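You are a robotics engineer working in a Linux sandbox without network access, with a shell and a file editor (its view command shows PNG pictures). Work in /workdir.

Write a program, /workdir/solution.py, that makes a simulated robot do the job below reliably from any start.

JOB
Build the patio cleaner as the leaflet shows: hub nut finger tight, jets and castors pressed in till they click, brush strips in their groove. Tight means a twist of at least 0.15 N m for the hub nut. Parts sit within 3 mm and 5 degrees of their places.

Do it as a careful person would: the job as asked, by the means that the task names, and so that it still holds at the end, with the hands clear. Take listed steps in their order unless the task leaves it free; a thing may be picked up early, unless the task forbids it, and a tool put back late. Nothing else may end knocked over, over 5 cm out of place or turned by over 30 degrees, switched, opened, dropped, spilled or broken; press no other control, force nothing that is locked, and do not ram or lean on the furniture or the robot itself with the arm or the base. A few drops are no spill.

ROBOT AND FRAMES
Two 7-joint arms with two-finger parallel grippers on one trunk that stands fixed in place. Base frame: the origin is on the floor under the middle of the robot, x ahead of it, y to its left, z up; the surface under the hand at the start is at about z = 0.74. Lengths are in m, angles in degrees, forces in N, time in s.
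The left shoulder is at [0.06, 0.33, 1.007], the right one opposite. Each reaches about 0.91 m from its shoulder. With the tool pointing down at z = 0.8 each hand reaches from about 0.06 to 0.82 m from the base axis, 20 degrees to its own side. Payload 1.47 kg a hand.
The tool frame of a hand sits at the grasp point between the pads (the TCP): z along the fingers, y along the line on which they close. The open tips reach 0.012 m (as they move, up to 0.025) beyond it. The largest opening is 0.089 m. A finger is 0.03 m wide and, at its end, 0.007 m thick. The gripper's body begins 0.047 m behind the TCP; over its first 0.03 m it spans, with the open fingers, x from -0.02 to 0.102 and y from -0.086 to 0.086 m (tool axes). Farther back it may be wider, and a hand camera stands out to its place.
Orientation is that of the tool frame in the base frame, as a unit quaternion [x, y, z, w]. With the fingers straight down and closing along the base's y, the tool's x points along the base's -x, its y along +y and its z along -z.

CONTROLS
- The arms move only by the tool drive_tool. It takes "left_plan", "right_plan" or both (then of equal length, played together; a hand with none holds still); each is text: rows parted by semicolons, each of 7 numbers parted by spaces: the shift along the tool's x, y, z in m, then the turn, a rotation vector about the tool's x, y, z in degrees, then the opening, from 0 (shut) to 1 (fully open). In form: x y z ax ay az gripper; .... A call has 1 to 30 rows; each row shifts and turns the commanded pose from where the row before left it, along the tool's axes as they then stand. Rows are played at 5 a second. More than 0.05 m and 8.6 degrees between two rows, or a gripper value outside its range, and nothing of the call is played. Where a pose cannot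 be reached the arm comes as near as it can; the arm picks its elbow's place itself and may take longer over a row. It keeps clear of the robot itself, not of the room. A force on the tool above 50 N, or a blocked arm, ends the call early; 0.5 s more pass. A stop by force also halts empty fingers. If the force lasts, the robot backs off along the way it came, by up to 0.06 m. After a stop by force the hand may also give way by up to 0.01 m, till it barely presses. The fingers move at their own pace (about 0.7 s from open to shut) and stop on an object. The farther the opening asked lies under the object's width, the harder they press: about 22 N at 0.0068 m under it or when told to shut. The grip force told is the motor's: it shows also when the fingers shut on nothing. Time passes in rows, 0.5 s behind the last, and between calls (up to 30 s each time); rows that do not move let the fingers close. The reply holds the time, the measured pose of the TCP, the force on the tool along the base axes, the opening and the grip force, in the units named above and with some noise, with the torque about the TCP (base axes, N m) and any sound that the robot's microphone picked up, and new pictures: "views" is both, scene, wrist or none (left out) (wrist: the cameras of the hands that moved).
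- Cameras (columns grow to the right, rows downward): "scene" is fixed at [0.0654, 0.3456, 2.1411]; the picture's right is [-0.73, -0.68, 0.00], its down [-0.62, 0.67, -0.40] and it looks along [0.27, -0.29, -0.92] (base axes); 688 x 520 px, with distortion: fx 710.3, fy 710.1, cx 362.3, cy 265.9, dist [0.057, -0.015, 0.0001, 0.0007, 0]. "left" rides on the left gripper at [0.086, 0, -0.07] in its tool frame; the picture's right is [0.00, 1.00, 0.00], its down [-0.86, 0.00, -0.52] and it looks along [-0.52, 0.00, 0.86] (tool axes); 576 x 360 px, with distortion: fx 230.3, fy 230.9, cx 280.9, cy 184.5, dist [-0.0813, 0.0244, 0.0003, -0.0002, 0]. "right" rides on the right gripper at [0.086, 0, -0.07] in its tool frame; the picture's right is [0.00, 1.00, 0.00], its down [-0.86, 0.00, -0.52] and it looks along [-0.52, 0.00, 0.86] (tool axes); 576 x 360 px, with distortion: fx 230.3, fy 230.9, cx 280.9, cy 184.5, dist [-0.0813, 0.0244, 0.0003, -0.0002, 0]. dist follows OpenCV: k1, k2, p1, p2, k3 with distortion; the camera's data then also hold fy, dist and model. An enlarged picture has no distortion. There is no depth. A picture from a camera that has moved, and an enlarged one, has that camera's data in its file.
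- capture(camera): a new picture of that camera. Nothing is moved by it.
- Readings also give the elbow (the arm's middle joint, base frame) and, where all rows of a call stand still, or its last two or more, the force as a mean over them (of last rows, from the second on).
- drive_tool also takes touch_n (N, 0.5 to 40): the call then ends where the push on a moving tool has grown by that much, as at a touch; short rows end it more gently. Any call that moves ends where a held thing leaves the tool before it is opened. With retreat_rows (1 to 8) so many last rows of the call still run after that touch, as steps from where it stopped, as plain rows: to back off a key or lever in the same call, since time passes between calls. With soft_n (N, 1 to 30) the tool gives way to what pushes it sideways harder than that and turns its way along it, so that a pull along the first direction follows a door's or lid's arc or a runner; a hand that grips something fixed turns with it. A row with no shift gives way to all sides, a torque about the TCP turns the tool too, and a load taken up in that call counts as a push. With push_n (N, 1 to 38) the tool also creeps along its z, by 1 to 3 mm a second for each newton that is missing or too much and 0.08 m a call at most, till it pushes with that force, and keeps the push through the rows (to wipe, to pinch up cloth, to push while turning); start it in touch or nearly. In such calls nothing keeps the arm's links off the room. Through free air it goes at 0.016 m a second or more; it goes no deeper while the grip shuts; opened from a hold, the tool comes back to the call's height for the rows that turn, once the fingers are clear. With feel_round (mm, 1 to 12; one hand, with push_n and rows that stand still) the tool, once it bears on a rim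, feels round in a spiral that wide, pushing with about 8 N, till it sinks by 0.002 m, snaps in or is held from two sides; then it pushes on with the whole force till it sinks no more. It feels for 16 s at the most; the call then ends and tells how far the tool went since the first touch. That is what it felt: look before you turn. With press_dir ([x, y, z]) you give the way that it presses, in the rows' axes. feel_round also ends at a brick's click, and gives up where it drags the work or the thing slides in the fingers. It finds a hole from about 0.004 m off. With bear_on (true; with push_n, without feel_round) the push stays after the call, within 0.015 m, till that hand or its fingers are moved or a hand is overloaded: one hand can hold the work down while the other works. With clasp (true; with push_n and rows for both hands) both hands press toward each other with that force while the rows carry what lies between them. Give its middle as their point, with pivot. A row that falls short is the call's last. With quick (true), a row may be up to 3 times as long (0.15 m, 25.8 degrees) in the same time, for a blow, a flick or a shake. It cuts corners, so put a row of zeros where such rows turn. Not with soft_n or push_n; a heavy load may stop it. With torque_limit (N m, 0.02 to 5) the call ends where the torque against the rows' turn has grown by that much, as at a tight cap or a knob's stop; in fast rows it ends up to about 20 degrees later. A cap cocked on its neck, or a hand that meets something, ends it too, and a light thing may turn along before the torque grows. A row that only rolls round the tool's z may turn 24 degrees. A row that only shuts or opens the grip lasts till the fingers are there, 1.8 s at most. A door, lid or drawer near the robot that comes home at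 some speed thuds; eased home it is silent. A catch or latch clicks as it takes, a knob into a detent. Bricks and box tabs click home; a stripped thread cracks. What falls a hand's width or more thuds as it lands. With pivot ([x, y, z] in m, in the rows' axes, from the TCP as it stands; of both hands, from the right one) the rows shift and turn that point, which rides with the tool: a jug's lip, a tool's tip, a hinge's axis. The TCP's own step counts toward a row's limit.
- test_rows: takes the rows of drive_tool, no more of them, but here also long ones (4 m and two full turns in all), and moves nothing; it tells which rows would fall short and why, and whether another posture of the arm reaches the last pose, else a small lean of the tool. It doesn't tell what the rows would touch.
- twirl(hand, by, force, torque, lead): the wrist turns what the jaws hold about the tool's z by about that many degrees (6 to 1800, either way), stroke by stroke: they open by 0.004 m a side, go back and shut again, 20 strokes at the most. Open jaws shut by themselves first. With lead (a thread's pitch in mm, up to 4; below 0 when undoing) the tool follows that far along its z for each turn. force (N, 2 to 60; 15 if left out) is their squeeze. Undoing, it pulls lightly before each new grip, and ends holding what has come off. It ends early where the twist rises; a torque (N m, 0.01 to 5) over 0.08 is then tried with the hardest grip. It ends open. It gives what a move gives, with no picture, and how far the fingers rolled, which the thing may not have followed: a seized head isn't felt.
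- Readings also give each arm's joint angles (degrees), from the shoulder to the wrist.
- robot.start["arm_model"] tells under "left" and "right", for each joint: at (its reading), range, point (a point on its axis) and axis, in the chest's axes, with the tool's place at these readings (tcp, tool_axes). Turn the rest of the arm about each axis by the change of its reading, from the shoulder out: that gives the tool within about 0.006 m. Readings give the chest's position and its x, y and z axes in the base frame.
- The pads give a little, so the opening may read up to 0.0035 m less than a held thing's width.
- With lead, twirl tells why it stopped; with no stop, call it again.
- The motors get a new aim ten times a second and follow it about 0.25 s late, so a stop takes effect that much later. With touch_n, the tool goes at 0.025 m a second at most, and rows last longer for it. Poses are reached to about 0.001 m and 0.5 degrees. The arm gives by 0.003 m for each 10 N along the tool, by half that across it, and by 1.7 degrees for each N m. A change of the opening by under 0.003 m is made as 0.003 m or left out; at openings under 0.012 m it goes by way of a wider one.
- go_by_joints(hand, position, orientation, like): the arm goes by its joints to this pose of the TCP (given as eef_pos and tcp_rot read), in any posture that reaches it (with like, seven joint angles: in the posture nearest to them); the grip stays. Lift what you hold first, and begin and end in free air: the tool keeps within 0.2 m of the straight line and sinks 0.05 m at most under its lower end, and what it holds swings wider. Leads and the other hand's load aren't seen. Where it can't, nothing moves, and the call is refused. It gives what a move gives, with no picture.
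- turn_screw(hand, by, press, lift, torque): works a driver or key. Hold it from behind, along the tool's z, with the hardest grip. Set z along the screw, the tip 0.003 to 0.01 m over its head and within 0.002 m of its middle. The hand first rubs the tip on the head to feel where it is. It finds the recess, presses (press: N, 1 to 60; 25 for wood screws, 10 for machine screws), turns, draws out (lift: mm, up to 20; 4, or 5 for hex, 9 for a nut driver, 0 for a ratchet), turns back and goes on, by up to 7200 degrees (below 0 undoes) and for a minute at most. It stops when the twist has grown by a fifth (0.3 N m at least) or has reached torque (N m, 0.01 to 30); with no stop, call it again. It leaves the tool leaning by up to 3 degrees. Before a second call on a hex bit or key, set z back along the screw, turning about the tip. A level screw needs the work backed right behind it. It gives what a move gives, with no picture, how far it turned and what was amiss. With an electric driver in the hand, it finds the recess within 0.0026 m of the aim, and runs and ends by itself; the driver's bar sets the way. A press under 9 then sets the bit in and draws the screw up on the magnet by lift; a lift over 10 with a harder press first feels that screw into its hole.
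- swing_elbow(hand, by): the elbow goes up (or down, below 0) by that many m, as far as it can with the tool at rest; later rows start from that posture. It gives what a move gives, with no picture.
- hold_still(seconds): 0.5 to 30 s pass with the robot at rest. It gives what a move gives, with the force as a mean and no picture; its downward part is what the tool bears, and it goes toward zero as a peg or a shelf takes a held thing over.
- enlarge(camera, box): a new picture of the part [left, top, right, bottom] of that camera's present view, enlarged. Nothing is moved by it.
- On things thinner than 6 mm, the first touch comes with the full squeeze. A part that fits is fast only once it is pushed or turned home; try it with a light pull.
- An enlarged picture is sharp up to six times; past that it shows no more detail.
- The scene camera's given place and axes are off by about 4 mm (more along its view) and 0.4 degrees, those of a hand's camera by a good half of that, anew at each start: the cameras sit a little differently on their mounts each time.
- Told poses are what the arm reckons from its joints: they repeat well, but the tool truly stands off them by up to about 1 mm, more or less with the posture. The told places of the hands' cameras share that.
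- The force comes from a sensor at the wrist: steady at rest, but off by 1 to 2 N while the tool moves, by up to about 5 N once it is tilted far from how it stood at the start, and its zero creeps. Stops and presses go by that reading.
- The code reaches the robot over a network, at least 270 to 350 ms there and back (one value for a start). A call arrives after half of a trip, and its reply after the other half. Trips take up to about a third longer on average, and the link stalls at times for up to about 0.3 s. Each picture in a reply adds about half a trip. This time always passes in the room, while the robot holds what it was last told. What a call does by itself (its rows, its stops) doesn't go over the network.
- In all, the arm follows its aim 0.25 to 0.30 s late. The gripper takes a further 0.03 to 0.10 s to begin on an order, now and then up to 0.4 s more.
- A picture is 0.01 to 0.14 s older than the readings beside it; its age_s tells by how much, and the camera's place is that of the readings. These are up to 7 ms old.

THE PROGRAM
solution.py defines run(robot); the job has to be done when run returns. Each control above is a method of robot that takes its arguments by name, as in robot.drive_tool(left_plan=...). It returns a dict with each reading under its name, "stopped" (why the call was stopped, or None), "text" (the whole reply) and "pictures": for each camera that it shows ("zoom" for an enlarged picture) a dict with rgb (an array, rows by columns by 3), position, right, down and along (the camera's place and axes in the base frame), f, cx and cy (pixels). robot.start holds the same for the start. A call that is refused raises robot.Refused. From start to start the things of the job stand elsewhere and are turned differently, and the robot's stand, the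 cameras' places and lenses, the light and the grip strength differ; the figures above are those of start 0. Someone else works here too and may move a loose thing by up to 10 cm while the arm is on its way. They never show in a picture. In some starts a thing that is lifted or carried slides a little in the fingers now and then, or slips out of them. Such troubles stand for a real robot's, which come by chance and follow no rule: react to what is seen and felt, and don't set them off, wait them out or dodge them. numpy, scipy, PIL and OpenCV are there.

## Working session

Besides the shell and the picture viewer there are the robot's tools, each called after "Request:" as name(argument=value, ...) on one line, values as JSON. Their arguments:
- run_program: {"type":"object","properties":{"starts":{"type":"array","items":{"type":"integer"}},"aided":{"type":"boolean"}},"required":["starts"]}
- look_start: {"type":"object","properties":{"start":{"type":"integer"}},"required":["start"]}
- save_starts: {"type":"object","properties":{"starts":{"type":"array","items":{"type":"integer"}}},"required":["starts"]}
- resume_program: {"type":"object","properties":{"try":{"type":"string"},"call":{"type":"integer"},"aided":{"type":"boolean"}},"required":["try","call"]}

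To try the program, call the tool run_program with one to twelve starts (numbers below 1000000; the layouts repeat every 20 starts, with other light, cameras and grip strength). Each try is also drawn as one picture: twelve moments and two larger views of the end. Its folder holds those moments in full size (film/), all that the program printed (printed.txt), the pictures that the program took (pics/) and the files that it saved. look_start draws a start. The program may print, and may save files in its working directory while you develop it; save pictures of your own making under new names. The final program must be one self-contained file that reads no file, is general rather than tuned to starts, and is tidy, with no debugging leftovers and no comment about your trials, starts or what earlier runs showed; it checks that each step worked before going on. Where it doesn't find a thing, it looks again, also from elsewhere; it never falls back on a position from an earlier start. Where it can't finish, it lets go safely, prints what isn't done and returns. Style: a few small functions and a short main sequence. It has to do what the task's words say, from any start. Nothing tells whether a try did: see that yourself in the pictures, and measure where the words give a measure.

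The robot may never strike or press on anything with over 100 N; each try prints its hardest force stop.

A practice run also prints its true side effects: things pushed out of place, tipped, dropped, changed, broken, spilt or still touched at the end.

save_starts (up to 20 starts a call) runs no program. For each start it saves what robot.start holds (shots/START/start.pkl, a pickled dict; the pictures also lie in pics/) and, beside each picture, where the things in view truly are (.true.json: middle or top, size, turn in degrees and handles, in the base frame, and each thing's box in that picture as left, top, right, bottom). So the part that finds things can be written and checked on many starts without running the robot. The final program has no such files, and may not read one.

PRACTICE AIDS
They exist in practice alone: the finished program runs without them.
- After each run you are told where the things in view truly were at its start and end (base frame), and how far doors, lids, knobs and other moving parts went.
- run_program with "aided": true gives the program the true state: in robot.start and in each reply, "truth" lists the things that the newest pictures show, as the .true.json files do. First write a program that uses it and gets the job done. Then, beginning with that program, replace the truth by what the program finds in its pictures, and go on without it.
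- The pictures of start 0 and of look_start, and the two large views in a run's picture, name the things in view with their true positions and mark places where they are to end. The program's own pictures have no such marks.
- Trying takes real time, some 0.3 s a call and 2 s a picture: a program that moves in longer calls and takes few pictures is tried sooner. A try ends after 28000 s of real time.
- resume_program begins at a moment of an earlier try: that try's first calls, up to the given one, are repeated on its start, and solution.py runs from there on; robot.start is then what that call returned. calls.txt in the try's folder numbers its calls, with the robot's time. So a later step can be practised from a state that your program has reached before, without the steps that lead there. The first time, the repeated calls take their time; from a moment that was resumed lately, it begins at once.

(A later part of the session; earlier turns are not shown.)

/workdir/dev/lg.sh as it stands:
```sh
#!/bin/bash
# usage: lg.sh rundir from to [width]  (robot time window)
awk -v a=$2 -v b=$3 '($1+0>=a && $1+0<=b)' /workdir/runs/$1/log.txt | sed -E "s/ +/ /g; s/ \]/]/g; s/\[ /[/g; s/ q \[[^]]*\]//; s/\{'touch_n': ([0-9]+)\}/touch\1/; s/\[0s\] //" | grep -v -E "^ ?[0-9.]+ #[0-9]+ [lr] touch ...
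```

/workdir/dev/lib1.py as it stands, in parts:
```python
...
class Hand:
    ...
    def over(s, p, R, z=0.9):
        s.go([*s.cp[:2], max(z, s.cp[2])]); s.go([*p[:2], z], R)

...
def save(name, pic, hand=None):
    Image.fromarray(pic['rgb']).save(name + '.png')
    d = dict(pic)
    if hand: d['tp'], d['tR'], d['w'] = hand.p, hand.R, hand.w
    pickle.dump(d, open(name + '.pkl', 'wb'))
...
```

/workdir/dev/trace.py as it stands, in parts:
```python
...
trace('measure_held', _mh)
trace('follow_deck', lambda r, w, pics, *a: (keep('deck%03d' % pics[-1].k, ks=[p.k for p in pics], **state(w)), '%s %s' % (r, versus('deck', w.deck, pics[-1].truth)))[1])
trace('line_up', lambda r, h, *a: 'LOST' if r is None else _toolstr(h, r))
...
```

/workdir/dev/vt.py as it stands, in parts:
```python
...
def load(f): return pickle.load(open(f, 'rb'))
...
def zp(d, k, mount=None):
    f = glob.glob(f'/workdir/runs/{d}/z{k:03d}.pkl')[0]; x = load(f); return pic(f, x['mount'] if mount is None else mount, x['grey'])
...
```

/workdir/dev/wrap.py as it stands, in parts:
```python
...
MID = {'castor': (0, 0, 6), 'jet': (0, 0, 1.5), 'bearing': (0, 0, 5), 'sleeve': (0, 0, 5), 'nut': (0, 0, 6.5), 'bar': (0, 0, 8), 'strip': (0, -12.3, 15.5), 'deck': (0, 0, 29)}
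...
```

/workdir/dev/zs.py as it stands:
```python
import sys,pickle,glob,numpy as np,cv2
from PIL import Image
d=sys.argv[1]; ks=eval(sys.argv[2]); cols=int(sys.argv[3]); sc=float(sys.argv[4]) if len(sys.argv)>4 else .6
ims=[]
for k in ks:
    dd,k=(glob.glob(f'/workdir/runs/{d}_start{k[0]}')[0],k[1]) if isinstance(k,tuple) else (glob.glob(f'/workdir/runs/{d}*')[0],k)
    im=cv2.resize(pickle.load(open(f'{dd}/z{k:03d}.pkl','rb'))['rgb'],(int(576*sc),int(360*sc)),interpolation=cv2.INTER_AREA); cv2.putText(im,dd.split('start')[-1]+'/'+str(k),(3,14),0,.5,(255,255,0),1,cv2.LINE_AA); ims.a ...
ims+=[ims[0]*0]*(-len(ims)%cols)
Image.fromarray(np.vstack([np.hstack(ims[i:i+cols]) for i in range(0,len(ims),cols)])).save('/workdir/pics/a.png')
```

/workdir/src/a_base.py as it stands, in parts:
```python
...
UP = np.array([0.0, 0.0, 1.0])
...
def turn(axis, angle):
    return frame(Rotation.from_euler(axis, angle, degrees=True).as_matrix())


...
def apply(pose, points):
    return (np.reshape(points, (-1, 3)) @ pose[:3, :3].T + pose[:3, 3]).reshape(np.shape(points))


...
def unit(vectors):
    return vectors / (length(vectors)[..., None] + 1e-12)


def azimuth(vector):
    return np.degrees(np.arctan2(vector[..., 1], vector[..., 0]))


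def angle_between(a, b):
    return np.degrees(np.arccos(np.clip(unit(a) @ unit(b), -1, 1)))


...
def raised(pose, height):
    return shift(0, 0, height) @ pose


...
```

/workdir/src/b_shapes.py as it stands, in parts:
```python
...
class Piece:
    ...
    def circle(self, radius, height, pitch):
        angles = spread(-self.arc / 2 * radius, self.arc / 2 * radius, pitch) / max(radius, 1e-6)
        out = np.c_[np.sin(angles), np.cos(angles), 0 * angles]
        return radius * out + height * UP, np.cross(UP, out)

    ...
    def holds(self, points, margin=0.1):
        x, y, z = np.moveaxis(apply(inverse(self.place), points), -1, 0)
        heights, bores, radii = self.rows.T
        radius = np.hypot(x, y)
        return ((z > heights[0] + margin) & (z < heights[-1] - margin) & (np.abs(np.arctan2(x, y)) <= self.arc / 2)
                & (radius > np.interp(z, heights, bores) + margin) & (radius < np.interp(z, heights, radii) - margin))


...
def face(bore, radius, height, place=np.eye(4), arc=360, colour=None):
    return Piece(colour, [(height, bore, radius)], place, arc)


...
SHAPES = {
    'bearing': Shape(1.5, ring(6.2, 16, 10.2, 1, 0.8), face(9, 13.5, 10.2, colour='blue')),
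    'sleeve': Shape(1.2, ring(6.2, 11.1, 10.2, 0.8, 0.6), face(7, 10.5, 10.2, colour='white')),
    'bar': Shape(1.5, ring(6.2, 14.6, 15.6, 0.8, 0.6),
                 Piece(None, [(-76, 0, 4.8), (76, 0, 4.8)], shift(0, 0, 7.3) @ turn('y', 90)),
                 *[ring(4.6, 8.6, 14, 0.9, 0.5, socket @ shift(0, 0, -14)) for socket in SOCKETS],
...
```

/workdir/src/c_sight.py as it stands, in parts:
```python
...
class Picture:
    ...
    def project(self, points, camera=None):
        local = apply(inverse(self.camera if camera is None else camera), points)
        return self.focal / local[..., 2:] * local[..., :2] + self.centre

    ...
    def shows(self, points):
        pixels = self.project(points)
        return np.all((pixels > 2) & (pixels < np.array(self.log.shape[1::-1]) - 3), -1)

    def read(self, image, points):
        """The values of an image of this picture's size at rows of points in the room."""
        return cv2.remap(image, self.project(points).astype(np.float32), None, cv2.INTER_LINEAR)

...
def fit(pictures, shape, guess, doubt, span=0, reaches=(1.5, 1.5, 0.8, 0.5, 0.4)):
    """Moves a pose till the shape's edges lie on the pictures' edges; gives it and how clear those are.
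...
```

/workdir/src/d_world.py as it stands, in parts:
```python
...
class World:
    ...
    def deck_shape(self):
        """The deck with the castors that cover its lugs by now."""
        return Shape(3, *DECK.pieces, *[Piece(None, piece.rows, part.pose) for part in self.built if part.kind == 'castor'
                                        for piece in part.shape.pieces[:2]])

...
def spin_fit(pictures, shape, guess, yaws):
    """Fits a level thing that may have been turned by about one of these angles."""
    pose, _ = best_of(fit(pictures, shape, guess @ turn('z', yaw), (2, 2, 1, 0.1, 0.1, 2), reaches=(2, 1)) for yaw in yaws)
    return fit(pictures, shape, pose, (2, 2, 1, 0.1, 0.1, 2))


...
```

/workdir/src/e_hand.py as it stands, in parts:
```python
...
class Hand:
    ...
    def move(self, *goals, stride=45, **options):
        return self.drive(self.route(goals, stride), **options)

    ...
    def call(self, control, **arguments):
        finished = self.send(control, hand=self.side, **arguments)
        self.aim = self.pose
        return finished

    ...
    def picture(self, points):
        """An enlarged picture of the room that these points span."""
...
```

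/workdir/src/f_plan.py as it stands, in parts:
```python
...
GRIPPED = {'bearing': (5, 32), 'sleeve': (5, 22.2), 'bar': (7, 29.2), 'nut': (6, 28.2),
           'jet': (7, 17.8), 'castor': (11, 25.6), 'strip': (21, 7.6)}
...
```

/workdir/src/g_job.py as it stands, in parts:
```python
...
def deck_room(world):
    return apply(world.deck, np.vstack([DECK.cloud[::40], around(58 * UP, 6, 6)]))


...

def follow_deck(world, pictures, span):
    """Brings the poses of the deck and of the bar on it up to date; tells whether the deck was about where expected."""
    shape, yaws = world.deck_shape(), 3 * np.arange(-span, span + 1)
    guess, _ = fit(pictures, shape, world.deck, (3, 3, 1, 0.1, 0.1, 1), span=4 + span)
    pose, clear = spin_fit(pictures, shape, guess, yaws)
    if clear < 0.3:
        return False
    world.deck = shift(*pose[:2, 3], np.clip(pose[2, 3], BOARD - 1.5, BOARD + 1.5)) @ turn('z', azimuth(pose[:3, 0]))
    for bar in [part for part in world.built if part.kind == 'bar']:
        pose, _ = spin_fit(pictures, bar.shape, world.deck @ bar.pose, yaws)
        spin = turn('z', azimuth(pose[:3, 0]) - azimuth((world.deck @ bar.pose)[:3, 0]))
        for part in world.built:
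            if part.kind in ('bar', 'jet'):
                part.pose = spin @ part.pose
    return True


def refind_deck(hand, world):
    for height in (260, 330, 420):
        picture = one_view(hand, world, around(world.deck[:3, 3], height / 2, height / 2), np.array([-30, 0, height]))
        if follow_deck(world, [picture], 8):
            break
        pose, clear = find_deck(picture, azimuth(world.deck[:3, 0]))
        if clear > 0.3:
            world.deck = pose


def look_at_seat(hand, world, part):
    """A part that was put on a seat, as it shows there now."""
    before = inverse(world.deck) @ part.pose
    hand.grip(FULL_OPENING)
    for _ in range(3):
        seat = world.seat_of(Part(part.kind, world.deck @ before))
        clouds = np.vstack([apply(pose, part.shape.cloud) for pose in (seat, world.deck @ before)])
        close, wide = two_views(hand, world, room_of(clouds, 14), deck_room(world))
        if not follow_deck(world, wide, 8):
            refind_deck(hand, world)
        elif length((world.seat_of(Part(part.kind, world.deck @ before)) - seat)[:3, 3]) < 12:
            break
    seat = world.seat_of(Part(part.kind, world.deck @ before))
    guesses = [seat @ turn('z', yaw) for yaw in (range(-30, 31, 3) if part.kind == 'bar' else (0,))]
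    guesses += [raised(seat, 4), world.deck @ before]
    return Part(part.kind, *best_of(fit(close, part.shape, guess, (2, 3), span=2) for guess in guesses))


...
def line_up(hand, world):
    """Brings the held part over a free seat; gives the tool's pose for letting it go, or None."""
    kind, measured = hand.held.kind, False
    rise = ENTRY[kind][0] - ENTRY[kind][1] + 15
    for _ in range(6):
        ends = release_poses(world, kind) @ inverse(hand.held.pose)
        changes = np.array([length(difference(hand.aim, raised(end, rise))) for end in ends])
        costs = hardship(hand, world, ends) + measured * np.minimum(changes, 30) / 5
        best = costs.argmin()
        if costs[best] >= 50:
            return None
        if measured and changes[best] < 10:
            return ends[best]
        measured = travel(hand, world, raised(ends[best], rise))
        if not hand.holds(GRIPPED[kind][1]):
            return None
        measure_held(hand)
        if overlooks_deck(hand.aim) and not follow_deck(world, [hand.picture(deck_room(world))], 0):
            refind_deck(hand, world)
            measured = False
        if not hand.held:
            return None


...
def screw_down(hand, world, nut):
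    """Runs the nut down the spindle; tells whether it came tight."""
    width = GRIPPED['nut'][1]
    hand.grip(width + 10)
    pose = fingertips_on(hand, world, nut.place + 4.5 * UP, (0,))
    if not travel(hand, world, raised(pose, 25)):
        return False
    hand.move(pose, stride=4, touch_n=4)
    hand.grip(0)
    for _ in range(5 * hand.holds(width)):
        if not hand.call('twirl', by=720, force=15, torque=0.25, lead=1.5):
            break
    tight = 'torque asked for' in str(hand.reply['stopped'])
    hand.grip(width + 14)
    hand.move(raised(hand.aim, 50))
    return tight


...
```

```bash
cd /workdir; cat dev/pl.py; cat > dev/b1.py <<'E'
exec(open('/workdir/dev/pl.py').read())
import sys,time
for f in sorted(glob.glob('/workdir/runs/025_start%s/deck*.pkl'%sys.argv[1]))[int(sys.argv[2])::int(sys.argv[3])]:
    st=load(f); d=f.split('/')[-2]
    bars=[p for p in st['built'] if p[0]=='bar']
    if not bars or sum(p[0]=='jet' for p in st['built'])==2 and 'all' not in sys.argv: continue
    pics=[zp(d,k) for k in st['ks']]
    tr=[t for p in pics for t in (p.truth or []) if 'spray bar' in t['name']]
    if not tr: continue
    g=st['deck']@bars[0][1]; t0=time.time()
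    yaws=np.arange(-90,90,3)
    res=[fit(pics,SHAPES['bar'],g@turn('z',y),(2,2,1,.1,.1,2),reaches=(2,1)) for y in yaws]
    err=np.array([abs((azimuth(p[:3,0])-tr[0]['yaw']+90)%180-90) for p,q in res]); q=np.array([q for p,q in res])
    print(d[-7:],st['ks'],sum(p[0]=='jet' for p in st['built']),'right %.2f wrong %.2f'%(q[err<2].max(initial=0),q[err>6].max()),'t%.1f'%(time.time()-t0))
E
export OMP_NUM_THREADS=1; (python3 dev/b1.py '2?' 0 2 > /tmp/b1a.txt &) ; python3 dev/b1.py '3?' 1 2 > /tmp/b1b.txt; sleep 5; cat /tmp/b1a.txt /tmp/b1b.txt | paste - - 
```

```text
exec(open('/workdir/dev/vt.py').read())
for f in sorted(glob.glob('/workdir/src/[e-g]_*.py')): exec(compile(open(f).read(), f, 'exec'))
class R: start=load('/workdir/shots/15/start.pkl')
L,H=Hand(R,'left'),Hand(R,'right')
def FK(h,q):
    s=-h.sign
    return shift(*h.shoulder)@turn('z',s*q[0])@turn('y',q[1])@turn('z',s*q[2])@shift(52.5,0,293)@turn('y',q[3])@shift(-77.5,0,342.5)@turn('z',s*q[4])@turn('y',q[5])@shift(-76,0,246.8)@turn('z',s*q[6]+180)
start22 [55] 0 right 0.80 wrong 0.46 t1.3	start22 [64] 0 right 0.66 wrong 0.48 t1.3
start22 [84] 1 right 0.69 wrong 0.43 t1.2	start25 [51, 53] 0 right 0.61 wrong 0.31 t2.5
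start25 [63, 65] 0 right 0.64 wrong 0.44 t2.4	start25 [75, 77] 1 right 0.58 wrong 0.40 t2.2
start26 [58] 0 right 0.75 wrong 0.44 t1.3	start26 [68] 0 right 0.80 wrong 0.43 t1.2
start26 [80] 1 right 0.71 wrong 0.43 t1.2	start29 [53, 55] 0 right 0.69 wrong 0.33 t2.3
start29 [65, 67] 0 right 0.65 wrong 0.45 t2.1	start29 [84, 86] 1 right 0.62 wrong 0.43 t2.1
start30 [51] 0 right 0.74 wrong 0.45 t1.2	start30 [61] 0 right 0.77 wrong 0.42 t1.2
start30 [72] 1 right 0.62 wrong 0.43 t1.4	start32 [56, 58] 0 right 0.63 wrong 0.32 t2.5
start32 [68, 70] 0 right 0.68 wrong 0.47 t2.4	start32 [80, 82] 1 right 0.66 wrong 0.46 t2.2
start35 [51, 53] 0 right 0.73 wrong 0.36 t2.4	start35 [60, 62] 0 right 0.66 wrong 0.44 t2.1
start35 [72, 74] 1 right 0.61 wrong 0.42 t2.3	start37 [49] 0 right 0.74 wrong 0.45 t1.2
start37 [59] 0 right 0.71 wrong 0.38 t1.0	start37 [72, 74] 0 right 0.60 wrong 0.42 t2.3
start37 [84, 86] 1 right 0.58 wrong 0.42 t2.4	start38 [56, 58] 0 right 0.72 wrong 0.35 t2.5
start38 [68, 70] 0 right 0.63 wrong 0.45 t2.5	start38 [80, 82] 1 right 0.63 wrong 0.42 t2.5
start39 [65, 67] 0 right 0.58 wrong 0.31 t2.5	start39 [74, 76] 0 right 0.75 wrong 0.44 t2.4
start39 [88] 0 right 0.72 wrong 0.36 t1.3	start39 [102] 0 right 0.72 wrong 0.39 t1.3
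```

```bash
cd /workdir; python3 - <<'E'
import re
p='src/g_job.py'; s=open(p).read()
s=s.replace('''    shape, yaws = world.deck_shape(), 3 * np.arange(-span, span + 1)
    guess, _ = fit(pictures, shape, world.deck, (3, 3, 1, 0.1, 0.1, 1), span=4 + span)
    pose, clear = spin_fit(pictures, shape, guess, yaws)
''','''    shape = world.deck_shape()
    guess, _ = fit(pictures, shape, world.deck, (3, 3, 1, 0.1, 0.1, 1), span=12 if widely else 4)
    pose, clear = spin_fit(pictures, shape, guess, range(-45, 45, 3) if widely else [0])
''').replace('def follow_deck(world, pictures, span):','def follow_deck(world, pictures, widely=True):')
s=s.replace("spin_fit(pictures, bar.shape, world.deck @ bar.pose, yaws)","spin_fit(pictures, bar.shape, world.deck @ bar.pose, range(-90, 90, 3) if widely else [0])")
s=s.replace("follow_deck(world, [picture], 8)","follow_deck(world, [picture])").replace("follow_deck(world, wide, 8)","follow_deck(world, wide)").replace("[hand.picture(deck_room(world))], 0)","[hand.picture(deck_room(world))], widely=False)")
s=s.replace('''    """Runs the nut down the spindle; tells whether it came tight."""
    width = GRIPPED['nut'][1]
''','''    """Runs the nut down the spindle; tells whether it came tight, twice over."""
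    width, tight = GRIPPED['nut'][1], 0
''').replace('''    for _ in range(5 * hand.holds(width)):
        if not hand.call('twirl', by=720, force=15, torque=0.25, lead=1.5):
            break
    tight = 'torque asked for' in str(hand.reply['stopped'])
''','''    for _ in range(6 * hand.holds(width)):
        running = hand.call('twirl', by=720, force=15, torque=0.2, lead=1.5)
        tight = tight + 1 if 'torque asked for' in str(hand.reply['stopped']) else 0
        if tight == 2 or not (running or tight):
            break
''').replace('''    hand.move(raised(hand.aim, 50))
    return tight
''','''    hand.move(raised(hand.aim, 50))
    return tight == 2
''')
open(p,'w').write(s)
E
sed -i "s/trace('follow_deck', lambda r, w, pics, \*a:/trace('follow_deck', lambda r, w, pics, *a, **k:/" dev/trace.py
dev/lg.sh 025_start23 130 1060 230 | grep -v "sleeve\|follow_deck" | cut -c1-230
```

```text
 140.3 scan z17 #44 [50s] str(708,266)0.62 str(559,238)0.61 nut(457,-361)0.54 sle(446,-84)0.54 bea(423,-170)0.54 str(609,263)0.52 str(448,263)0.50 cas(717,-162)0.49 jet(679,-362)0.47 cas(632,-149)0.45 jet(596,-205)0.43 bar(527,-25
 157.1 inspect z19 #48 [1s] bearing [423 -172 756] err [-0.2 -0.6 0.9] tilt 0/0 yaw 45.5/-124.0 q0.65
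 157.1 choose_way z19 #49 [1s] c8.3 r [423 -172 777] lean 0 cam+0 roll -4 w32+10 in hand [0. -0. 21.6]
 172.7 pick z20 #57 ok w31.6 fit q0.72 d [-0.1 -0.2 -0.3 0.1 -0.3 -0.]
 175.9 measure_held z21 #59 bearing [596 -2 828] err [0.2 -1.1 -0.1] tilt 0/0 yaw 59.7/-109.0 q0.53 slide [-0.1 0.2 0.5 0.1 0.2 -0.]
 175.9 line_up z22 #60 [1s] r [595 -1 792] lean 0 cam-0 roll 2
 184.6 lower_in z22 #62 True off [0. 0. 0.]
 199.9 look_at_seat z26 #72 [3s] bearing [595 -1 766] err [-0.1 -0.8 0.6] tilt 0/0 yaw 0.2/-106.0 q0.50 off [-0.1 -0.5 0.5] []
 199.9 install z26 #72 [55s] ======== bearing True
 213.1 choose_way z28 #77 [1s] c1.8 r [447 -85 778] lean 0 cam+0 roll -9 w22+10 in hand [0. -0. 22.]
 229.0 pick z29 #85 ok w22.0 fit q0.73 d [0.3 -0.2 -0.3 0.1 -0.3 0.]
 231.8 line_up z31 #88 [1s] r [595 0 800] lean 0 cam+0 roll 6
 237.9 #90 r touch6 [595. 0.3 824.7] w21.6 F [0.2 -0.1 -0.3] ['touched']
 243.8 #91 r {'push_n': 8} [595.4 -0.2 812.4] w21.6 F [-0.7 -0.2 2.8] []
 263.1 #92 r {'push_n': 8, 'feel_round': 3} [593.7 -1.2 795.5] w21.1 F [-0.1 -4. 8.8] ['the right tool went since the first touch: [-0.0016, -0.0008, -0.0033]']
 263.1 lower_in z31 #92 True off [-1.6 -0.7 -4.9]
 295.5 inspect z37 #110 [2s] bar [527 -250 759] err [0.1 -0.3 0.5] tilt 0/0 yaw -89.9/-90.0 q0.42
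 295.5 choose_way z37 #110 [1s] NONE
 310.7 shove z37 #115 [1s] bar from [527.1 -250.3 750.5] by [-7.9 -29.6 0.] q1.0
 321.5 inspect z39 #120 [2s] NONE for bar [519. -280. 751.] q1.00
 332.6 scan z41 #124 [8s] str(708,266)0.62 str(559,238)0.61 nut(457,-362)0.53 str(609,263)0.52 str(448,263)0.50 cas(717,-162)0.49 jet(679,-362)0.47 cas(575,-255)0.46 cas(632,-149)0.45 jet(597,-205)0.41 cas(591,-339)0.36
 418.2 scan z50 #151 [36s] nut(457,-356)0.64 str(559,246)0.57 cas(717,-162)0.57 jet(596,-203)0.54 str(448,264)0.53 str(707,266)0.51 cas(591,-339)0.50 str(608,264)0.45 jet(678,-360)0.44 cas(576,-254)0.41 cas(632,-149)0.38
 497.5 scan z59 #177 [36s] str(708,266)0.65 str(559,240)0.63 nut(457,-360)0.57 str(609,263)0.52 cas(717,-162)0.47 str(449,263)0.47 jet(678,-361)0.45 jet(596,-205)0.43 cas(631,-151)0.40 bar(525,-251)0.39 cas(591,-339)0.38 cas(576,-
 512.4 inspect z61 #181 [2s] bar [525 -251 758] err [-0.1 -0.5 0.5] tilt 0/0 yaw -86.5/-87.0 q0.47
 512.4 choose_way z61 #182 [1s] c14.3 r [525 -251 781] lean 0 cam+0 roll 84 w29+4 in hand [0. 0. 23.7]
 525.8 #188 r touch4 [525.3 -252.5 791.1] w32.8 F [-0.1 0.1 0.5] ['touched']
 527.8 pick z62 #189 FAILED w32.8 fit q0.57 d [0.4 -1. 0.2 0.3 0.1 -0.]
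 540.4 scan z64 #194 [9s] str(708,266)0.65 str(559,240)0.63 str(609,263)0.52 nut(459,-356)0.49 cas(717,-162)0.47 str(449,263)0.47 jet(678,-361)0.45 bar(525,-251)0.42 jet(597,-205)0.40 cas(568,-251)0.38 cas(631,-151)0.38 cas(591,-3
 555.1 inspect z66 #198 [2s] bar [525 -252 759] err [0. -0.6 0.6] tilt 0/0 yaw 93.6/-87.0 q0.48
 555.1 choose_way z66 #199 [1s] c24.4 r [525 -259 781] lean 30 cam-30 roll -95 w29+4 in hand [5. -0. 23.7]
 576.7 #207 r touch4 [526. -262.3 790.4] w32.8 F [-0.8 -0.3 0.9] ['touched']
 578.8 pick z68 #208 FAILED w32.8 fit q0.58 d [0.1 0.2 0.2 -0.4 0. -0.3]
 592.3 scan z70 #213 [10s] str(708,266)0.65 str(559,240)0.63 nut(457,-364)0.53 str(609,263)0.52 cas(577,-257)0.47 cas(717,-162)0.47 str(449,263)0.47 jet(679,-361)0.46 jet(597,-205)0.40 cas(568,-251)0.38 cas(631,-151)0.38 bar(525,-
 606.8 inspect z72 #217 [2s] bar [525 -252 758] err [-0.1 -0.6 0.5] tilt 0/0 yaw -86.5/-87.0 q0.38
 619.4 choose_way z72 #224 [1s] c19.7 l [525 -249 781] lean 30 cam+30 roll -35 w29+4 in hand [-10. 0. 21.7]
 633.8 #231 l touch4 [522.8 -247.4 787.7] w32.8 F [-0.5 -0.1 1.3] ['touched']
 636.0 pick z73 #232 FAILED w32.8 fit q0.62 d [-1.4 0.4 0.2 -0.2 -0.1 -0.]
 659.0 scan z75 #242 [10s] str(708,266)0.65 str(559,240)0.63 nut(457,-365)0.52 str(609,263)0.52 cas(717,-162)0.47 str(449,263)0.47 jet(679,-361)0.46 cas(577,-256)0.43 jet(597,-205)0.41 cas(631,-151)0.38 bar(524,-251)0.38 cas(591,-
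 673.9 inspect z77 #246 [2s] NONE for bar [525. -252. 750.] q0.38
 685.8 scan z79 #250 [9s] str(708,266)0.65 str(559,240)0.63 nut(458,-362)0.52 str(609,263)0.52 cas(717,-162)0.47 str(449,263)0.47 jet(679,-361)0.46 jet(597,-205)0.44 cas(578,-256)0.39 cas(631,-151)0.38 cas(594,-340)0.36
 774.3 scan z88 #278 [37s] nut(457,-357)0.67 str(708,266)0.56 cas(717,-162)0.55 str(558,239)0.54 jet(596,-204)0.54 str(449,263)0.49 str(609,265)0.45 cas(578,-254)0.44 jet(678,-359)0.44 cas(603,-356)0.41 cas(632,-151)0.40
 849.3 scan z97 #301 [35s] str(708,266)0.63 str(559,234)0.60 nut(457,-360)0.55 str(609,264)0.54 str(448,263)0.51 jet(597,-205)0.48 jet(678,-361)0.45 cas(716,-161)0.44 bar(525,-251)0.39 cas(632,-151)0.39 cas(578,-254)0.38 cas(603,-
 864.2 inspect z99 #305 [2s] bar [525 -251 758] err [-0.3 -0.3 0.5] tilt 0/0 yaw 93.6/-87.0 q0.39
 864.2 choose_way z99 #306 c6.6 r [525 -251 779] lean 0 cam+0 roll -96 w29+7 in hand [0. -0. 21.7]
 878.6 #312 r touch4 [525.5 -250.2 791.1] w35.6 F [0. 0.5 1.2] ['touched']
 880.6 pick z100 #313 FAILED w35.6 fit q0.65 d [0.1 0.5 0.1 -0.3 -0. -0.1]
 893.6 scan z102 #318 [10s] str(708,266)0.63 str(559,234)0.60 str(609,264)0.54 str(448,263)0.51 nut(459,-356)0.47 cas(577,-256)0.46 jet(679,-361)0.45 cas(716,-161)0.44 jet(597,-205)0.40 bar(524,-251)0.39 cas(632,-151)0.38 cas(603,
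 908.8 inspect z104 #322 [2s] NONE for bar [525. -251. 750.] q0.39
 919.7 scan z106 #326 [8s] str(708,266)0.63 str(559,234)0.60 str(609,264)0.54 nut(457,-364)0.52 str(448,263)0.51 cas(577,-256)0.48 jet(679,-361)0.46 cas(591,-342)0.46 cas(716,-161)0.44 jet(597,-205)0.40 cas(632,-151)0.38
 995.9 scan z115 #352 [33s] str(708,266)0.64 str(559,238)0.62 str(448,263)0.54 str(609,264)0.53 cas(717,-162)0.48 jet(678,-361)0.47 nut(459,-356)0.47 cas(575,-256)0.44 jet(597,-205)0.44 cas(632,-149)0.44 bar(525,-251)0.39 cas(591,
1011.0 inspect z117 #356 [2s] bar [525 -251 759] err [-0.2 -0.3 0.5] tilt 0/0 yaw 93.6/-87.0 q0.39
1011.0 choose_way z117 #357 c11.4 r [525 -253 781] lean 20 cam-20 roll 84 w29+4 in hand [10. -0. 21.7]
1023.3 #363 r touch4 [524.9 -252. 789.7] w32.3 F [1.2 0.5 0.8] ['touched']
1025.3 pick z118 #364 FAILED w32.3 fit q0.58 d [0.6 -0.8 0.3 0.4 0.1 -0.1]
1038.1 scan z120 #369 [9s] str(708,266)0.64 str(559,238)0.62 str(448,263)0.54 str(609,264)0.53 nut(456,-364)0.53 cas(717,-162)0.48 jet(678,-361)0.47 jet(597,-205)0.46 cas(575,-256)0.44 cas(592,-339)0.39 bar(525,-251)0.38 cas(632,-
1038.1 install z120 #369 [275s] ======== bar False
1050.0 END 372 [('bar', [0.525, -0.251, 0.758], -87.0, 0)]
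```

```bash
cd /workdir; python3 dev/zs.py 025 "[(23,k) for k in (36,37,62,98,99,100)]" 3 0.9; python3 - <<'E'
exec(open('/workdir/dev/pl.py').read())
for k in (36,62,100):
    p=zp('025_start23',k)
    print(k,[(t['name'][-6:],t['centre'],t['yaw'],t['tilt']) for t in p.truth if 'castor' in t['name'] or 'bar' in t['name']])
for k in (36,60,98):
    st=load('/workdir/runs/025_start23/insp%03d.pkl'%k)
    print(k,[(kd,apply(p,MID[kd]).round(),round(angle_between(p[:3,2],UP)),round(azimuth(p[:3,2])),round(q,2)) for kd,p,q in st['loose'] if kd=='castor'])
E
```

```text
36 [('ay bar', [0.527, -0.25, 0.758], -90.0, 0), ('castor', [0.722, -0.165, 0.763], 51.0, 91), ('castor', [0.632, -0.145, 0.764], 1.0, 90), ('castor', [0.57, -0.253, 0.765], -175.0, 102), ('castor', [0.595, -0.344, 0.764], 34.0, 90)]
62 [('ay bar', [0.525, -0.251, 0.758], -87.0, 0), ('castor', [0.722, -0.165, 0.763], 51.0, 91), ('castor', [0.632, -0.145, 0.764], 1.0, 90), ('castor', [0.57, -0.253, 0.765], -171.0, 102), ('castor', [0.595, -0.344, 0.764], 34.0, 90)]
100 [('ay bar', [0.525, -0.251, 0.758], -87.0, 0), ('castor', [0.722, -0.165, 0.763], 51.0, 91), ('castor', [0.632, -0.145, 0.764], 1.0, 90), ('castor', [0.571, -0.255, 0.765], -148.0, 103), ('castor', [0.595, -0.344, 0.764], 34.0, 90)]
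36 [('castor', array([ 722., -166.,  763.]), 90, -35, np.float64(0.49)), ('castor', array([ 632., -143.,  757.]), 91, 91, np.float64(0.45)), ('castor', array([ 595., -344.,  762.]), 90, -54, np.float64(0.36)), ('castor', array([ 570., -253.,  763.]), 90, 158, np.float64(0.32))]
60 [('castor', array([ 723., -166.,  763.]), 90, -35, np.float64(0.47)), ('castor', array([ 632., -146.,  762.]), 90, 91, np.float64(0.4)), ('castor', array([ 594., -344.,  757.]), 91, -56, 0.38), ('castor', array([ 571., -253.,  762.]), 104, 165, 0.38)]
98 [('castor', array([ 722., -165.,  763.]), 88, -34, np.float64(0.44)), ('castor', array([ 632., -145.,  762.]), 90, 91, np.float64(0.39)), ('castor', array([ 573., -253.,  758.]), 106, 168, 0.38), ('castor', array([ 600., -352.,  759.]), 89, 124, 0.38)]
```

View /workdir/pics/a.png

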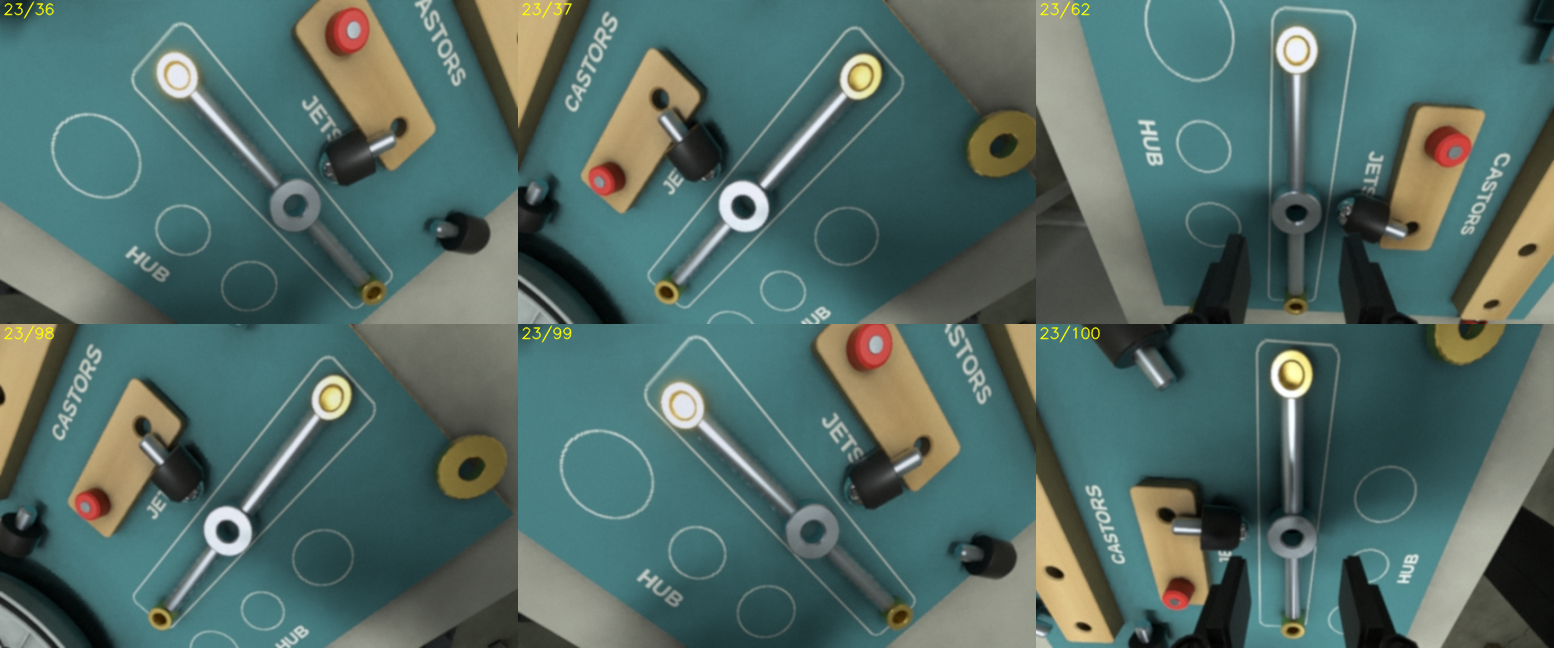

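```bash
cd /workdir; sed -n 1,59p src/c_sight.py; cat dev/vt.py | head -30; cat > dev/g1.py <<'E'
exec(open('/workdir/dev/pl.py').read())
rows=[]
for f in sorted(glob.glob('/workdir/runs/0[12]*/tile*.pkl'))[::2]+sorted(glob.glob('/workdir/runs/02*/insp0[0-6]*.pkl')):
    d=f.split('/')[-2]; k=int(f[-7:-4])
    try: z=load(f'/workdir/runs/{d}/z{k:03d}.pkl')
    except Exception: continue
    T=[t for t in z.get('truth') or [] if ('spray bar' in t['name'] or 'nut' in t['name']) and t['tilt']<3]
    if not T: continue
    p=zp(d,k)
    for t in T:
        c=np.array(t['centre'])*1000
        spots=[(c+apply(turn('z',t['yaw']),(x,0,7.6)),7) for x in (83.1,-83.1)] if 'bar' in t['name'] else [(c+(0,0,6.4),9.5)]
        for s,r in spots:
            pts=s+face(0,1,0).circle(r,0,2)[0]
            if not p.shows(pts).all(): continue
            px=p.project(pts).round().astype(int); rgb=np.median(z['rgb'][px[:,1],px[:,0]],0)
            ray=unit(p.eye-s)
            rows.append((angle_between(ray,UP),p.read(p.colours['brass'],pts[None]).mean(),*rgb,int(d.split('start')[1]),*ray[:2],'bar' in t['name']))
R=np.array(rows); np.save('/tmp/g1.npy',R)
for a in range(0,50,3):
    m=(R[:,0]>=a)&(R[:,0]<a+3)
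    if m.any(): print(a,m.sum(),'brass',np.percentile(R[m,1],(5,25,50)).round(2).tolist(),'rgb med',np.median(R[m,2:5],0),'blue p95',np.percentile(R[m,4],95))
E
OMP_NUM_THREADS=1 python3 dev/g1.py
```

```text
# ---------------------------------------------------------------- fitting shapes to pictures

MOUNT = frame(origin=(85.7, 0, -69.9)) @ turn('y', -31.15) @ turn('z', 90)
TRIALS = np.random.default_rng(0).normal(size=(100, 6)).repeat(2, 0) * np.tile([[1], [-1]], (100, 1))


def ramp(values, low, high):
    return np.clip((values - low) / (high - low), 0, 1)


class Picture:
    """An enlarged picture of a hand's camera, with the poses of that camera and of the tool."""

    def __init__(self, data, mount=MOUNT, grey=None):
        axes = Rotation.from_matrix(np.array([data['right'], data['down'], data['along']]).T).as_matrix()
        self.tool = frame(axes, 1000 * np.array(data['position'])) @ inverse(MOUNT)
        self.camera = self.tool @ mount
        self.eye = self.camera[:3, 3]
        self.focal, self.centre = data['f'], np.array([data['cx'], data['cy']])
        sharp, soft = (cv2.GaussianBlur(data['rgb'].astype(np.float32), (0, 0), blur) + 12 for blur in (1, 5))
        self.slope = [cv2.Sobel(sharp, -1, dx, 1 - dx) / 8 / soft for dx in (1, 0)]
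        self.log = np.log(sharp)
        red, light, blue = np.moveaxis(self.log - (np.log(140) if grey is None else grey), -1, 0).astype(np.float32)
        red, blue = red - light, blue - light
        plain = ramp(red, -0.22, -0.1) * ramp(red, 0.4, 0.25) * ramp(blue, -0.35, -0.2) * ramp(blue, 0.2, 0.1)
        self.density = self.focal / (self.eye[2] - BOARD)
        lighter = light - cv2.blur(light, (int(50 * self.density),) * 2)
        glare = ramp(sharp[..., :2].min(-1), 250, 262)
        self.colours = {'red': ramp(red, 0.3, 0.55), 'teal': ramp(red, -0.15, -0.3), 'dark': -light,
                        'blue': ramp(blue, 0.12, 0.25) * ramp(red, -0.4, -0.28),
                        'brass': np.maximum(ramp(blue, -0.25, -0.42), 0.7 * glare),
                        'black': plain * ramp(light, -0.45, -0.8),
                        'grey': plain * ramp(np.minimum(lighter, light + 0.6), -0.05, -0.2),
                        'white': plain * ramp(lighter, 0.08, 0.25)}

    def from_tool(self):
        """The same picture with the tool's frame in place of the base's."""
        other = copy.copy(self)
        other.camera = inverse(self.tool) @ self.camera
        other.eye = other.camera[:3, 3]
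        return other

    def project(self, points, camera=None):
        local = apply(inverse(self.camera if camera is None else camera), points)
        return self.focal / local[..., 2:] * local[..., :2] + self.centre

    def onto(self, pixels, height):
        """Where the rays through these pixels reach a height."""
        rays = (np.asarray(pixels) - self.centre) / self.focal @ self.camera[:3, :2].T + self.camera[:3, 2]
        return self.eye + rays * (height - self.eye[2]) / rays[..., 2:]

    def shows(self, points):
        pixels = self.project(points)
        return np.all((pixels > 2) & (pixels < np.array(self.log.shape[1::-1]) - 3), -1)

    def read(self, image, points):
        """The values of an image of this picture's size at rows of points in the room."""
        return cv2.remap(image, self.project(points).astype(np.float32), None, cv2.INTER_LINEAR)
"""dev helpers for offline vision tests"""
import pickle, glob, sys, time, os
import numpy as np, cv2
from PIL import Image
np.set_printoptions(precision=2, suppress=True, linewidth=200)
for f in sorted(glob.glob('/workdir/src/[a-d]_*.py')): exec(compile(open(f).read(), f, 'exec'))
def load(f): return pickle.load(open(f, 'rb'))
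def pic(f, mount=MOUNT, grey=None):
    d = load(f); p = Picture(d, mount, grey); p.rgb = d['rgb']; p.truth = d.get('truth') or []; p.name = f; return p
def overlay(p, items, k=2, crop=None, text=None, gain=1.3):
    im = cv2.resize(np.clip(p.rgb * gain, 0, 255).astype(np.uint8), None, fx=k, fy=k, interpolation=cv2.INTER_CUBIC); allp = []
    for shape, pose in items:
        P, _ = shape.edges(apply(inverse(pose), p.camera[:3, 3])); uv = (p.project(apply(pose, P)) + .5) * k - .5; allp.append(uv)
        for u, v in uv:
            if abs(u) < 1e4 and abs(v) < 1e4: cv2.circle(im, (int(u * 16), int(v * 16)), 12, (255, 0, 255), -1, cv2.LINE_AA, 4)
    if crop:
        uv = np.vstack(allp); c = ((uv.min(0) + uv.max(0)) / 2); 
        im = cv2.getRectSubPix(im, crop, (float(round(c[0])), float(round(c[1]))))
    if text: cv2.putText(im, text, (3, 14), 0, 0.45, (255, 255, 0), 1, cv2.LINE_AA)
    return im
def sheet(ims, cols, out='/workdir/pics/a.png'):
    h = max(i.shape[0] for i in ims); w = max(i.shape[1] for i in ims)
    M = np.zeros((h * ((len(ims) + cols - 1) // cols), w * cols, 3), np.uint8)
    for k, i in enumerate(ims): M[k // cols * h:k // cols * h + i.shape[0], k % cols * w:k % cols * w + i.shape[1]] = i
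    Image.fromarray(M).save(out)
def tr(p, name, near=None):
    c = [t for t in p.truth if name in t['name']]
    if not c: return None
    if near is None: return min(c, key=lambda t: length(p.project(np.array(t['centre']) * 1000) - [288, 179]))
    return min(c, key=lambda t: length(np.array(t['centre']) * 1000 - near))
0 8 brass [0.03, 0.17, 0.25] rgb med [245.5 246.  242. ] blue p95 254.325
3 15 brass [0.0, 0.09, 0.34] rgb med [250.  243.5 222. ] blue p95 250.45
6 39 brass [0.0, 0.18, 0.69] rgb med [237.  228.  169.5] blue p95 253.1
9 26 brass [0.0, 0.61, 1.0] rgb med [234.75 212.25 113.  ] blue p95 230.125
12 33 brass [0.0, 0.91, 1.0] rgb med [192.  162.   87.5] blue p95 175.89999999999984
15 74 brass [0.0, 0.0, 0.7] rgb med [246.25 232.5  139.5 ] blue p95 250.175
18 57 brass [0.0, 0.44, 1.0] rgb med [192.5 170.   89.5] blue p95 245.89999999999998
21 24 brass [0.69, 0.95, 1.0] rgb med [130.25 117.25  60.  ] blue p95 96.44999999999996
24 18 brass [0.0, 0.76, 0.99] rgb med [139.5  119.25  59.5 ] blue p95 142.225
27 38 brass [0.0, 0.49, 1.0] rgb med [158.25 138.5   71.5 ] blue p95 152.29999999999998
30 2 brass [0.95, 0.96, 0.97] rgb med [123.5 107.   53.5] blue p95 55.75
33 4 brass [0.86, 0.93, 0.98] rgb med [128.75 114.    58.25] blue p95 59.85
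36 8 brass [0.95, 0.98, 1.0] rgb med [118.   102.5   49.75] blue p95 66.675
39 11 brass [0.78, 0.9, 0.98] rgb med [116.  103.   53.5] blue p95 81.75
```

```bash
cd /workdir; cat > dev/g1.py <<'E'
exec(open('/workdir/dev/pl.py').read())
rows=[]
for f in sorted(glob.glob('/workdir/runs/0[12]*/tile*.pkl'))[::1]+sorted(glob.glob('/workdir/runs/02*/insp0[0-6]*.pkl')):
    d=f.split('/')[-2]; k=int(f[-7:-4])
    try: z=load(f'/workdir/runs/{d}/z{k:03d}.pkl')
    except Exception: continue
    T=[t for t in z.get('truth') or [] if ('spray bar' in t['name'] or 'nut' in t['name'] or 'sleeve' in t['name']) and t['tilt']<3 and t['centre'][2]<0.762]
    if not T: continue
    p=zp(d,k); sharp=np.exp(p.log)-12
    for t in T:
        c=np.array(t['centre'])*1000
        spots=[(c+apply(turn('z',t['yaw']),(x,0,7.6)),7) for x in (83.1,-83.1)] if 'bar' in t['name'] else [(c+(0,0,6.4 if 'nut' in t['name'] else 5),9)]
        for s,r in spots:
            pts=s+face(0,1,0).circle(r,0,2)[0]
            if not p.shows(pts).all(): continue
            px=p.project(pts).round().astype(int); rgb=np.median(sharp[px[:,1],px[:,0]],0)
            ray=unit(p.eye-s)
            rows.append((angle_between(ray,UP),p.read(p.colours['brass'],pts[None]).mean(),*rgb,int(d.split('start')[1]),sharp[...,:2].min(-1).max(),np.exp(z['grey'][1])-12,['bar' in t['name'],'nut' in t['name'],1].index(1)))
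R=np.array(rows); np.save('/tmp/g1.npy',R)
np.set_printoptions(precision=1,suppress=True)
B=R[(R[:,8]<2)&(R[:,1]<0.5)]; print(len(B),(R[:,8]<2).sum()); print(B[np.argsort(B[:,5])][::max(1,len(B)//45)])
S=R[R[:,8]==2]; print('sleeve',np.percentile(S[:,2:4].min(1),(5,50,90,99)),np.percentile(S[:,2:4].min(1)/S[:,7],(5,50,90,99)), np.percentile(S[:,1],(50,90,99)))
E
OMP_NUM_THREADS=1 python3 dev/g1.py
```

```text
108 450
[[ 11.8   0.  209.7 212.9 210.7   0.  213.  125.5   0. ]
 [ 18.5   0.4 247.8 246.6 231.6   1.  255.  161.1   0. ]
 [  5.8   0.4 245.4 241.6 176.    1.  243.4 161.1   1. ]
 [  7.5   0.3 246.9 242.1 229.2   1.  250.2 161.1   0. ]
 [  4.4   0.  241.1 235.5 222.5   1.  240.2 161.1   0. ]
 [ 18.6   0.4 247.5 247.3 234.6   1.  255.  156.4   0. ]
 [ 19.7   0.2 236.3 233.9 216.8   1.  255.  156.4   0. ]
 [  4.5   0.5 251.4 247.6 233.3   1.  252.1 161.1   0. ]
 [  3.1   0.3 249.  243.4 185.8   2.  254.3 133.6   0. ]
 [ 15.1   0.5 234.9 230.3 162.8   2.  254.1 133.6   0. ]
 [ 15.2   0.5 229.  225.3 166.1   2.  254.6 133.6   0. ]
 [ 28.9   0.4 226.4 223.  151.1   2.  254.9 133.6   0. ]
 [  8.4   0.3 247.5 246.2 237.6   2.  254.7 133.6   0. ]
 [ 20.4   0.2 231.7 233.1 222.8   2.  254.9 133.6   0. ]
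 [  7.8   0.5 250.6 249.1 242.6   2.  254.9 133.6   0. ]
 [  3.3   0.4 247.6 242.6 191.7   2.  255.  133.6   0. ]
 [ 16.3   0.4 248.9 246.9 241.    2.  255.  141.2   0. ]
 [ 18.5   0.4 248.5 248.1 236.9   3.  254.9 148.6   0. ]
 [ 18.    0.3 134.5 123.5  88.3   5.  248.5 129.9   0. ]
 [ 18.4   0.3 241.2 240.2 232.    6.  253.9 141.5   0. ]
 [ 18.9   0.4 247.  245.2 226.6   8.  255.  141.3   0. ]
 [ 18.6   0.3 243.3 241.1 225.6   8.  255.  151.    0. ]
 [ 10.6   0.3 210.2 206.1 151.5  12.  217.  123.    0. ]
 [ 18.1   0.2 241.5 237.9 220.3  14.  255.  145.6   0. ]
 [ 18.3   0.2 223.1 222.4 203.6  15.  255.  147.3   0. ]
 [ 18.5   0.1 224.3 223.8 194.9  15.  255.  148.8   0. ]
 [  6.1   0.  225.3 221.  201.3  16.  242.3 137.3   0. ]
 [  6.3   0.2 244.  241.1 239.   16.  242.  137.3   1. ]
 [  6.7   0.1 229.3 223.4 207.1  16.  247.1 140.5   0. ]
 [  6.8   0.3 209.  205.3 186.9  16.  255.  149.9   0. ]
 [  7.    0.1 224.1 220.3 199.2  16.  249.3 148.    0. ]
 [ 18.    0.1 243.2 240.5 222.3  19.  248.1 129.5   0. ]
 [  4.8   0.3 240.6 240.6 233.8  22.  253.6 128.7   0. ]
 [ 11.1   0.  226.6 227.6 225.8  23.  239.4 145.4   0. ]
 [  4.4   0.  210.6 210.8 210.6  23.  227.2 145.4   0. ]
 [ 18.3   0.  224.2 225.7 224.2  23.  239.4 145.4   0. ]
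 [ 15.7   0.  217.8 217.5 212.8  23.  234.4 145.4   0. ]
 [ 15.8   0.  218.8 219.1 218.   23.  234.9 145.4   0. ]
 [ 15.6   0.  224.1 225.2 224.1  23.  243.1 145.4   0. ]
 [ 11.4   0.  212.6 213.9 213.7  23.  222.  145.4   0. ]
 [  2.    0.2 240.9 242.1 208.2  23.  245.4 145.4   0. ]
 [ 15.5   0.  204.1 203.  197.1  23.  223.4 145.4   0. ]
 [ 15.4   0.  203.3 204.  199.8  23.  220.5 145.4   0. ]
 [ 18.2   0.  198.2 200.  197.3  23.  214.9 145.4   0. ]
 [  2.3   0.  227.9 227.8 229.5  23.  231.9 145.4   0. ]
 [  4.7   0.  224.8 223.5 221.5  23.  240.7 145.4   0. ]
 [ 18.8   0.3 203.4 200.1 175.   26.  255.  143.5   0. ]
 [  3.    0.1 242.6 239.3 234.8  29.  241.3 140.4   0. ]
 [  6.3   0.1 242.2 238.1 225.4  36.  252.2 128.    0. ]
 [  5.1   0.2 241.5 241.4 238.4  37.  243.4 146.2   0. ]
 [  4.6   0.1 210.5 211.1 173.7  38.  215.4 115.2   0. ]
 [  7.2   0.  221.4 221.1 216.1  39.  227.5 111.2   0. ]
 [  2.6   0.2 242.5 243.3 242.6  39.  246.3 111.2   0. ]
 [  7.    0.1 241.1 238.  227.3  76.  246.1 133.6   0. ]]
sleeve [149.9 193.7 231.7 247.6] [1.1 1.4 1.7 1.8] [0.  0.  0.4]
```

```bash
cd /workdir; cat dev/v3.py; cat dev/v2.py
```

```text
"""first survey of runs: best detections per kind against truth"""
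exec(open('/workdir/dev/pt.py').read().split("if __name__")[0])
KINDS=sys.argv[2].split(',') if len(sys.argv)>2 else list(STANCES)
def one(d):
    cv2.setNumThreads(1); name=os.path.basename(d); fs=sorted(glob.glob(d+'/tile*.pkl'))[:9]; st=load(fs[-1]); W=world_of(st); W.loose=[]; allp=[]; T=[]; t0=time.time()
    for f in fs:
        p=zp(name,int(f[-7:-4])); r=find_parts([p],W,KINDS); W.add(r); allp+=r; T+=p.truth
    def good(x):
        c=apply(x.pose,MID[x.kind]); return [t for t in T if x.kind in t['name'] and length(np.array(t['centre'])*1000-c)<12]
    out=[]
    for k in KINDS:
        mine=[x for x in W.loose if x.kind==k]; false=[x.quality for x in allp if x.kind==k and not good(x)]
        out.append(k[:3]+' '+','.join(('%.2f'%x.quality)[1:]+('!FALSE' if not good(x) else '!t%.0f/%d'%(angle_between(x.pose[:3,2],UP),good(x)[0]['tilt']) if abs(angle_between(x.pose[:3,2],UP)-good(x)[0]['tilt'])>20 else '') for x in mine)+('!MISS' if len(mine)<COUNTS[k] else '')+(' (f%s)'%('%.2f'%max(false))[1:] if false else ''))
    return '%s [%.0fs] '%(name,time.time()-t0)+' | '.join(out)
with Pool(2) as P:
    for r in P.imap(one,sorted(sum([glob.glob('/workdir/runs/'+g) for g in sys.argv[1].split(',')],[]))): print(r,flush=True)
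"""finder on saved tiles: usage v2.py run from to [kinds]"""
exec(open('/workdir/dev/pt.py').read().split("if __name__")[0])
def one(a):
    cv2.setNumThreads(1); d,k,kinds=a; st=load(f'/workdir/runs/{d}/tile{k:03d}.pkl'); W=world_of(st); p=zp(d,k); t0=time.time()
    r=find_parts([p],W,kinds or [x for x in STANCES if W.lacks(x)])
    return '%s %d [%.0fs] '%(d,k,time.time()-t0)+'; '.join('%s q%.2f %s'%(x.kind,x.quality,vs(x.kind,x.pose,p).split(' yaw')[0]) for x in r)
if sys.argv[0].endswith('v2.py'):
    d=sys.argv[1]; ks=[int(f[-7:-4]) for f in sorted(glob.glob(f'/workdir/runs/{d}/tile*.pkl'))]
    with Pool(2) as P:
        for r in P.imap(one,[(d,k,sys.argv[4].split(',') if len(sys.argv)>4 else None) for k in ks if int(sys.argv[2])<=k<=int(sys.argv[3])]):
            if 'q0' in r: print(r)
```

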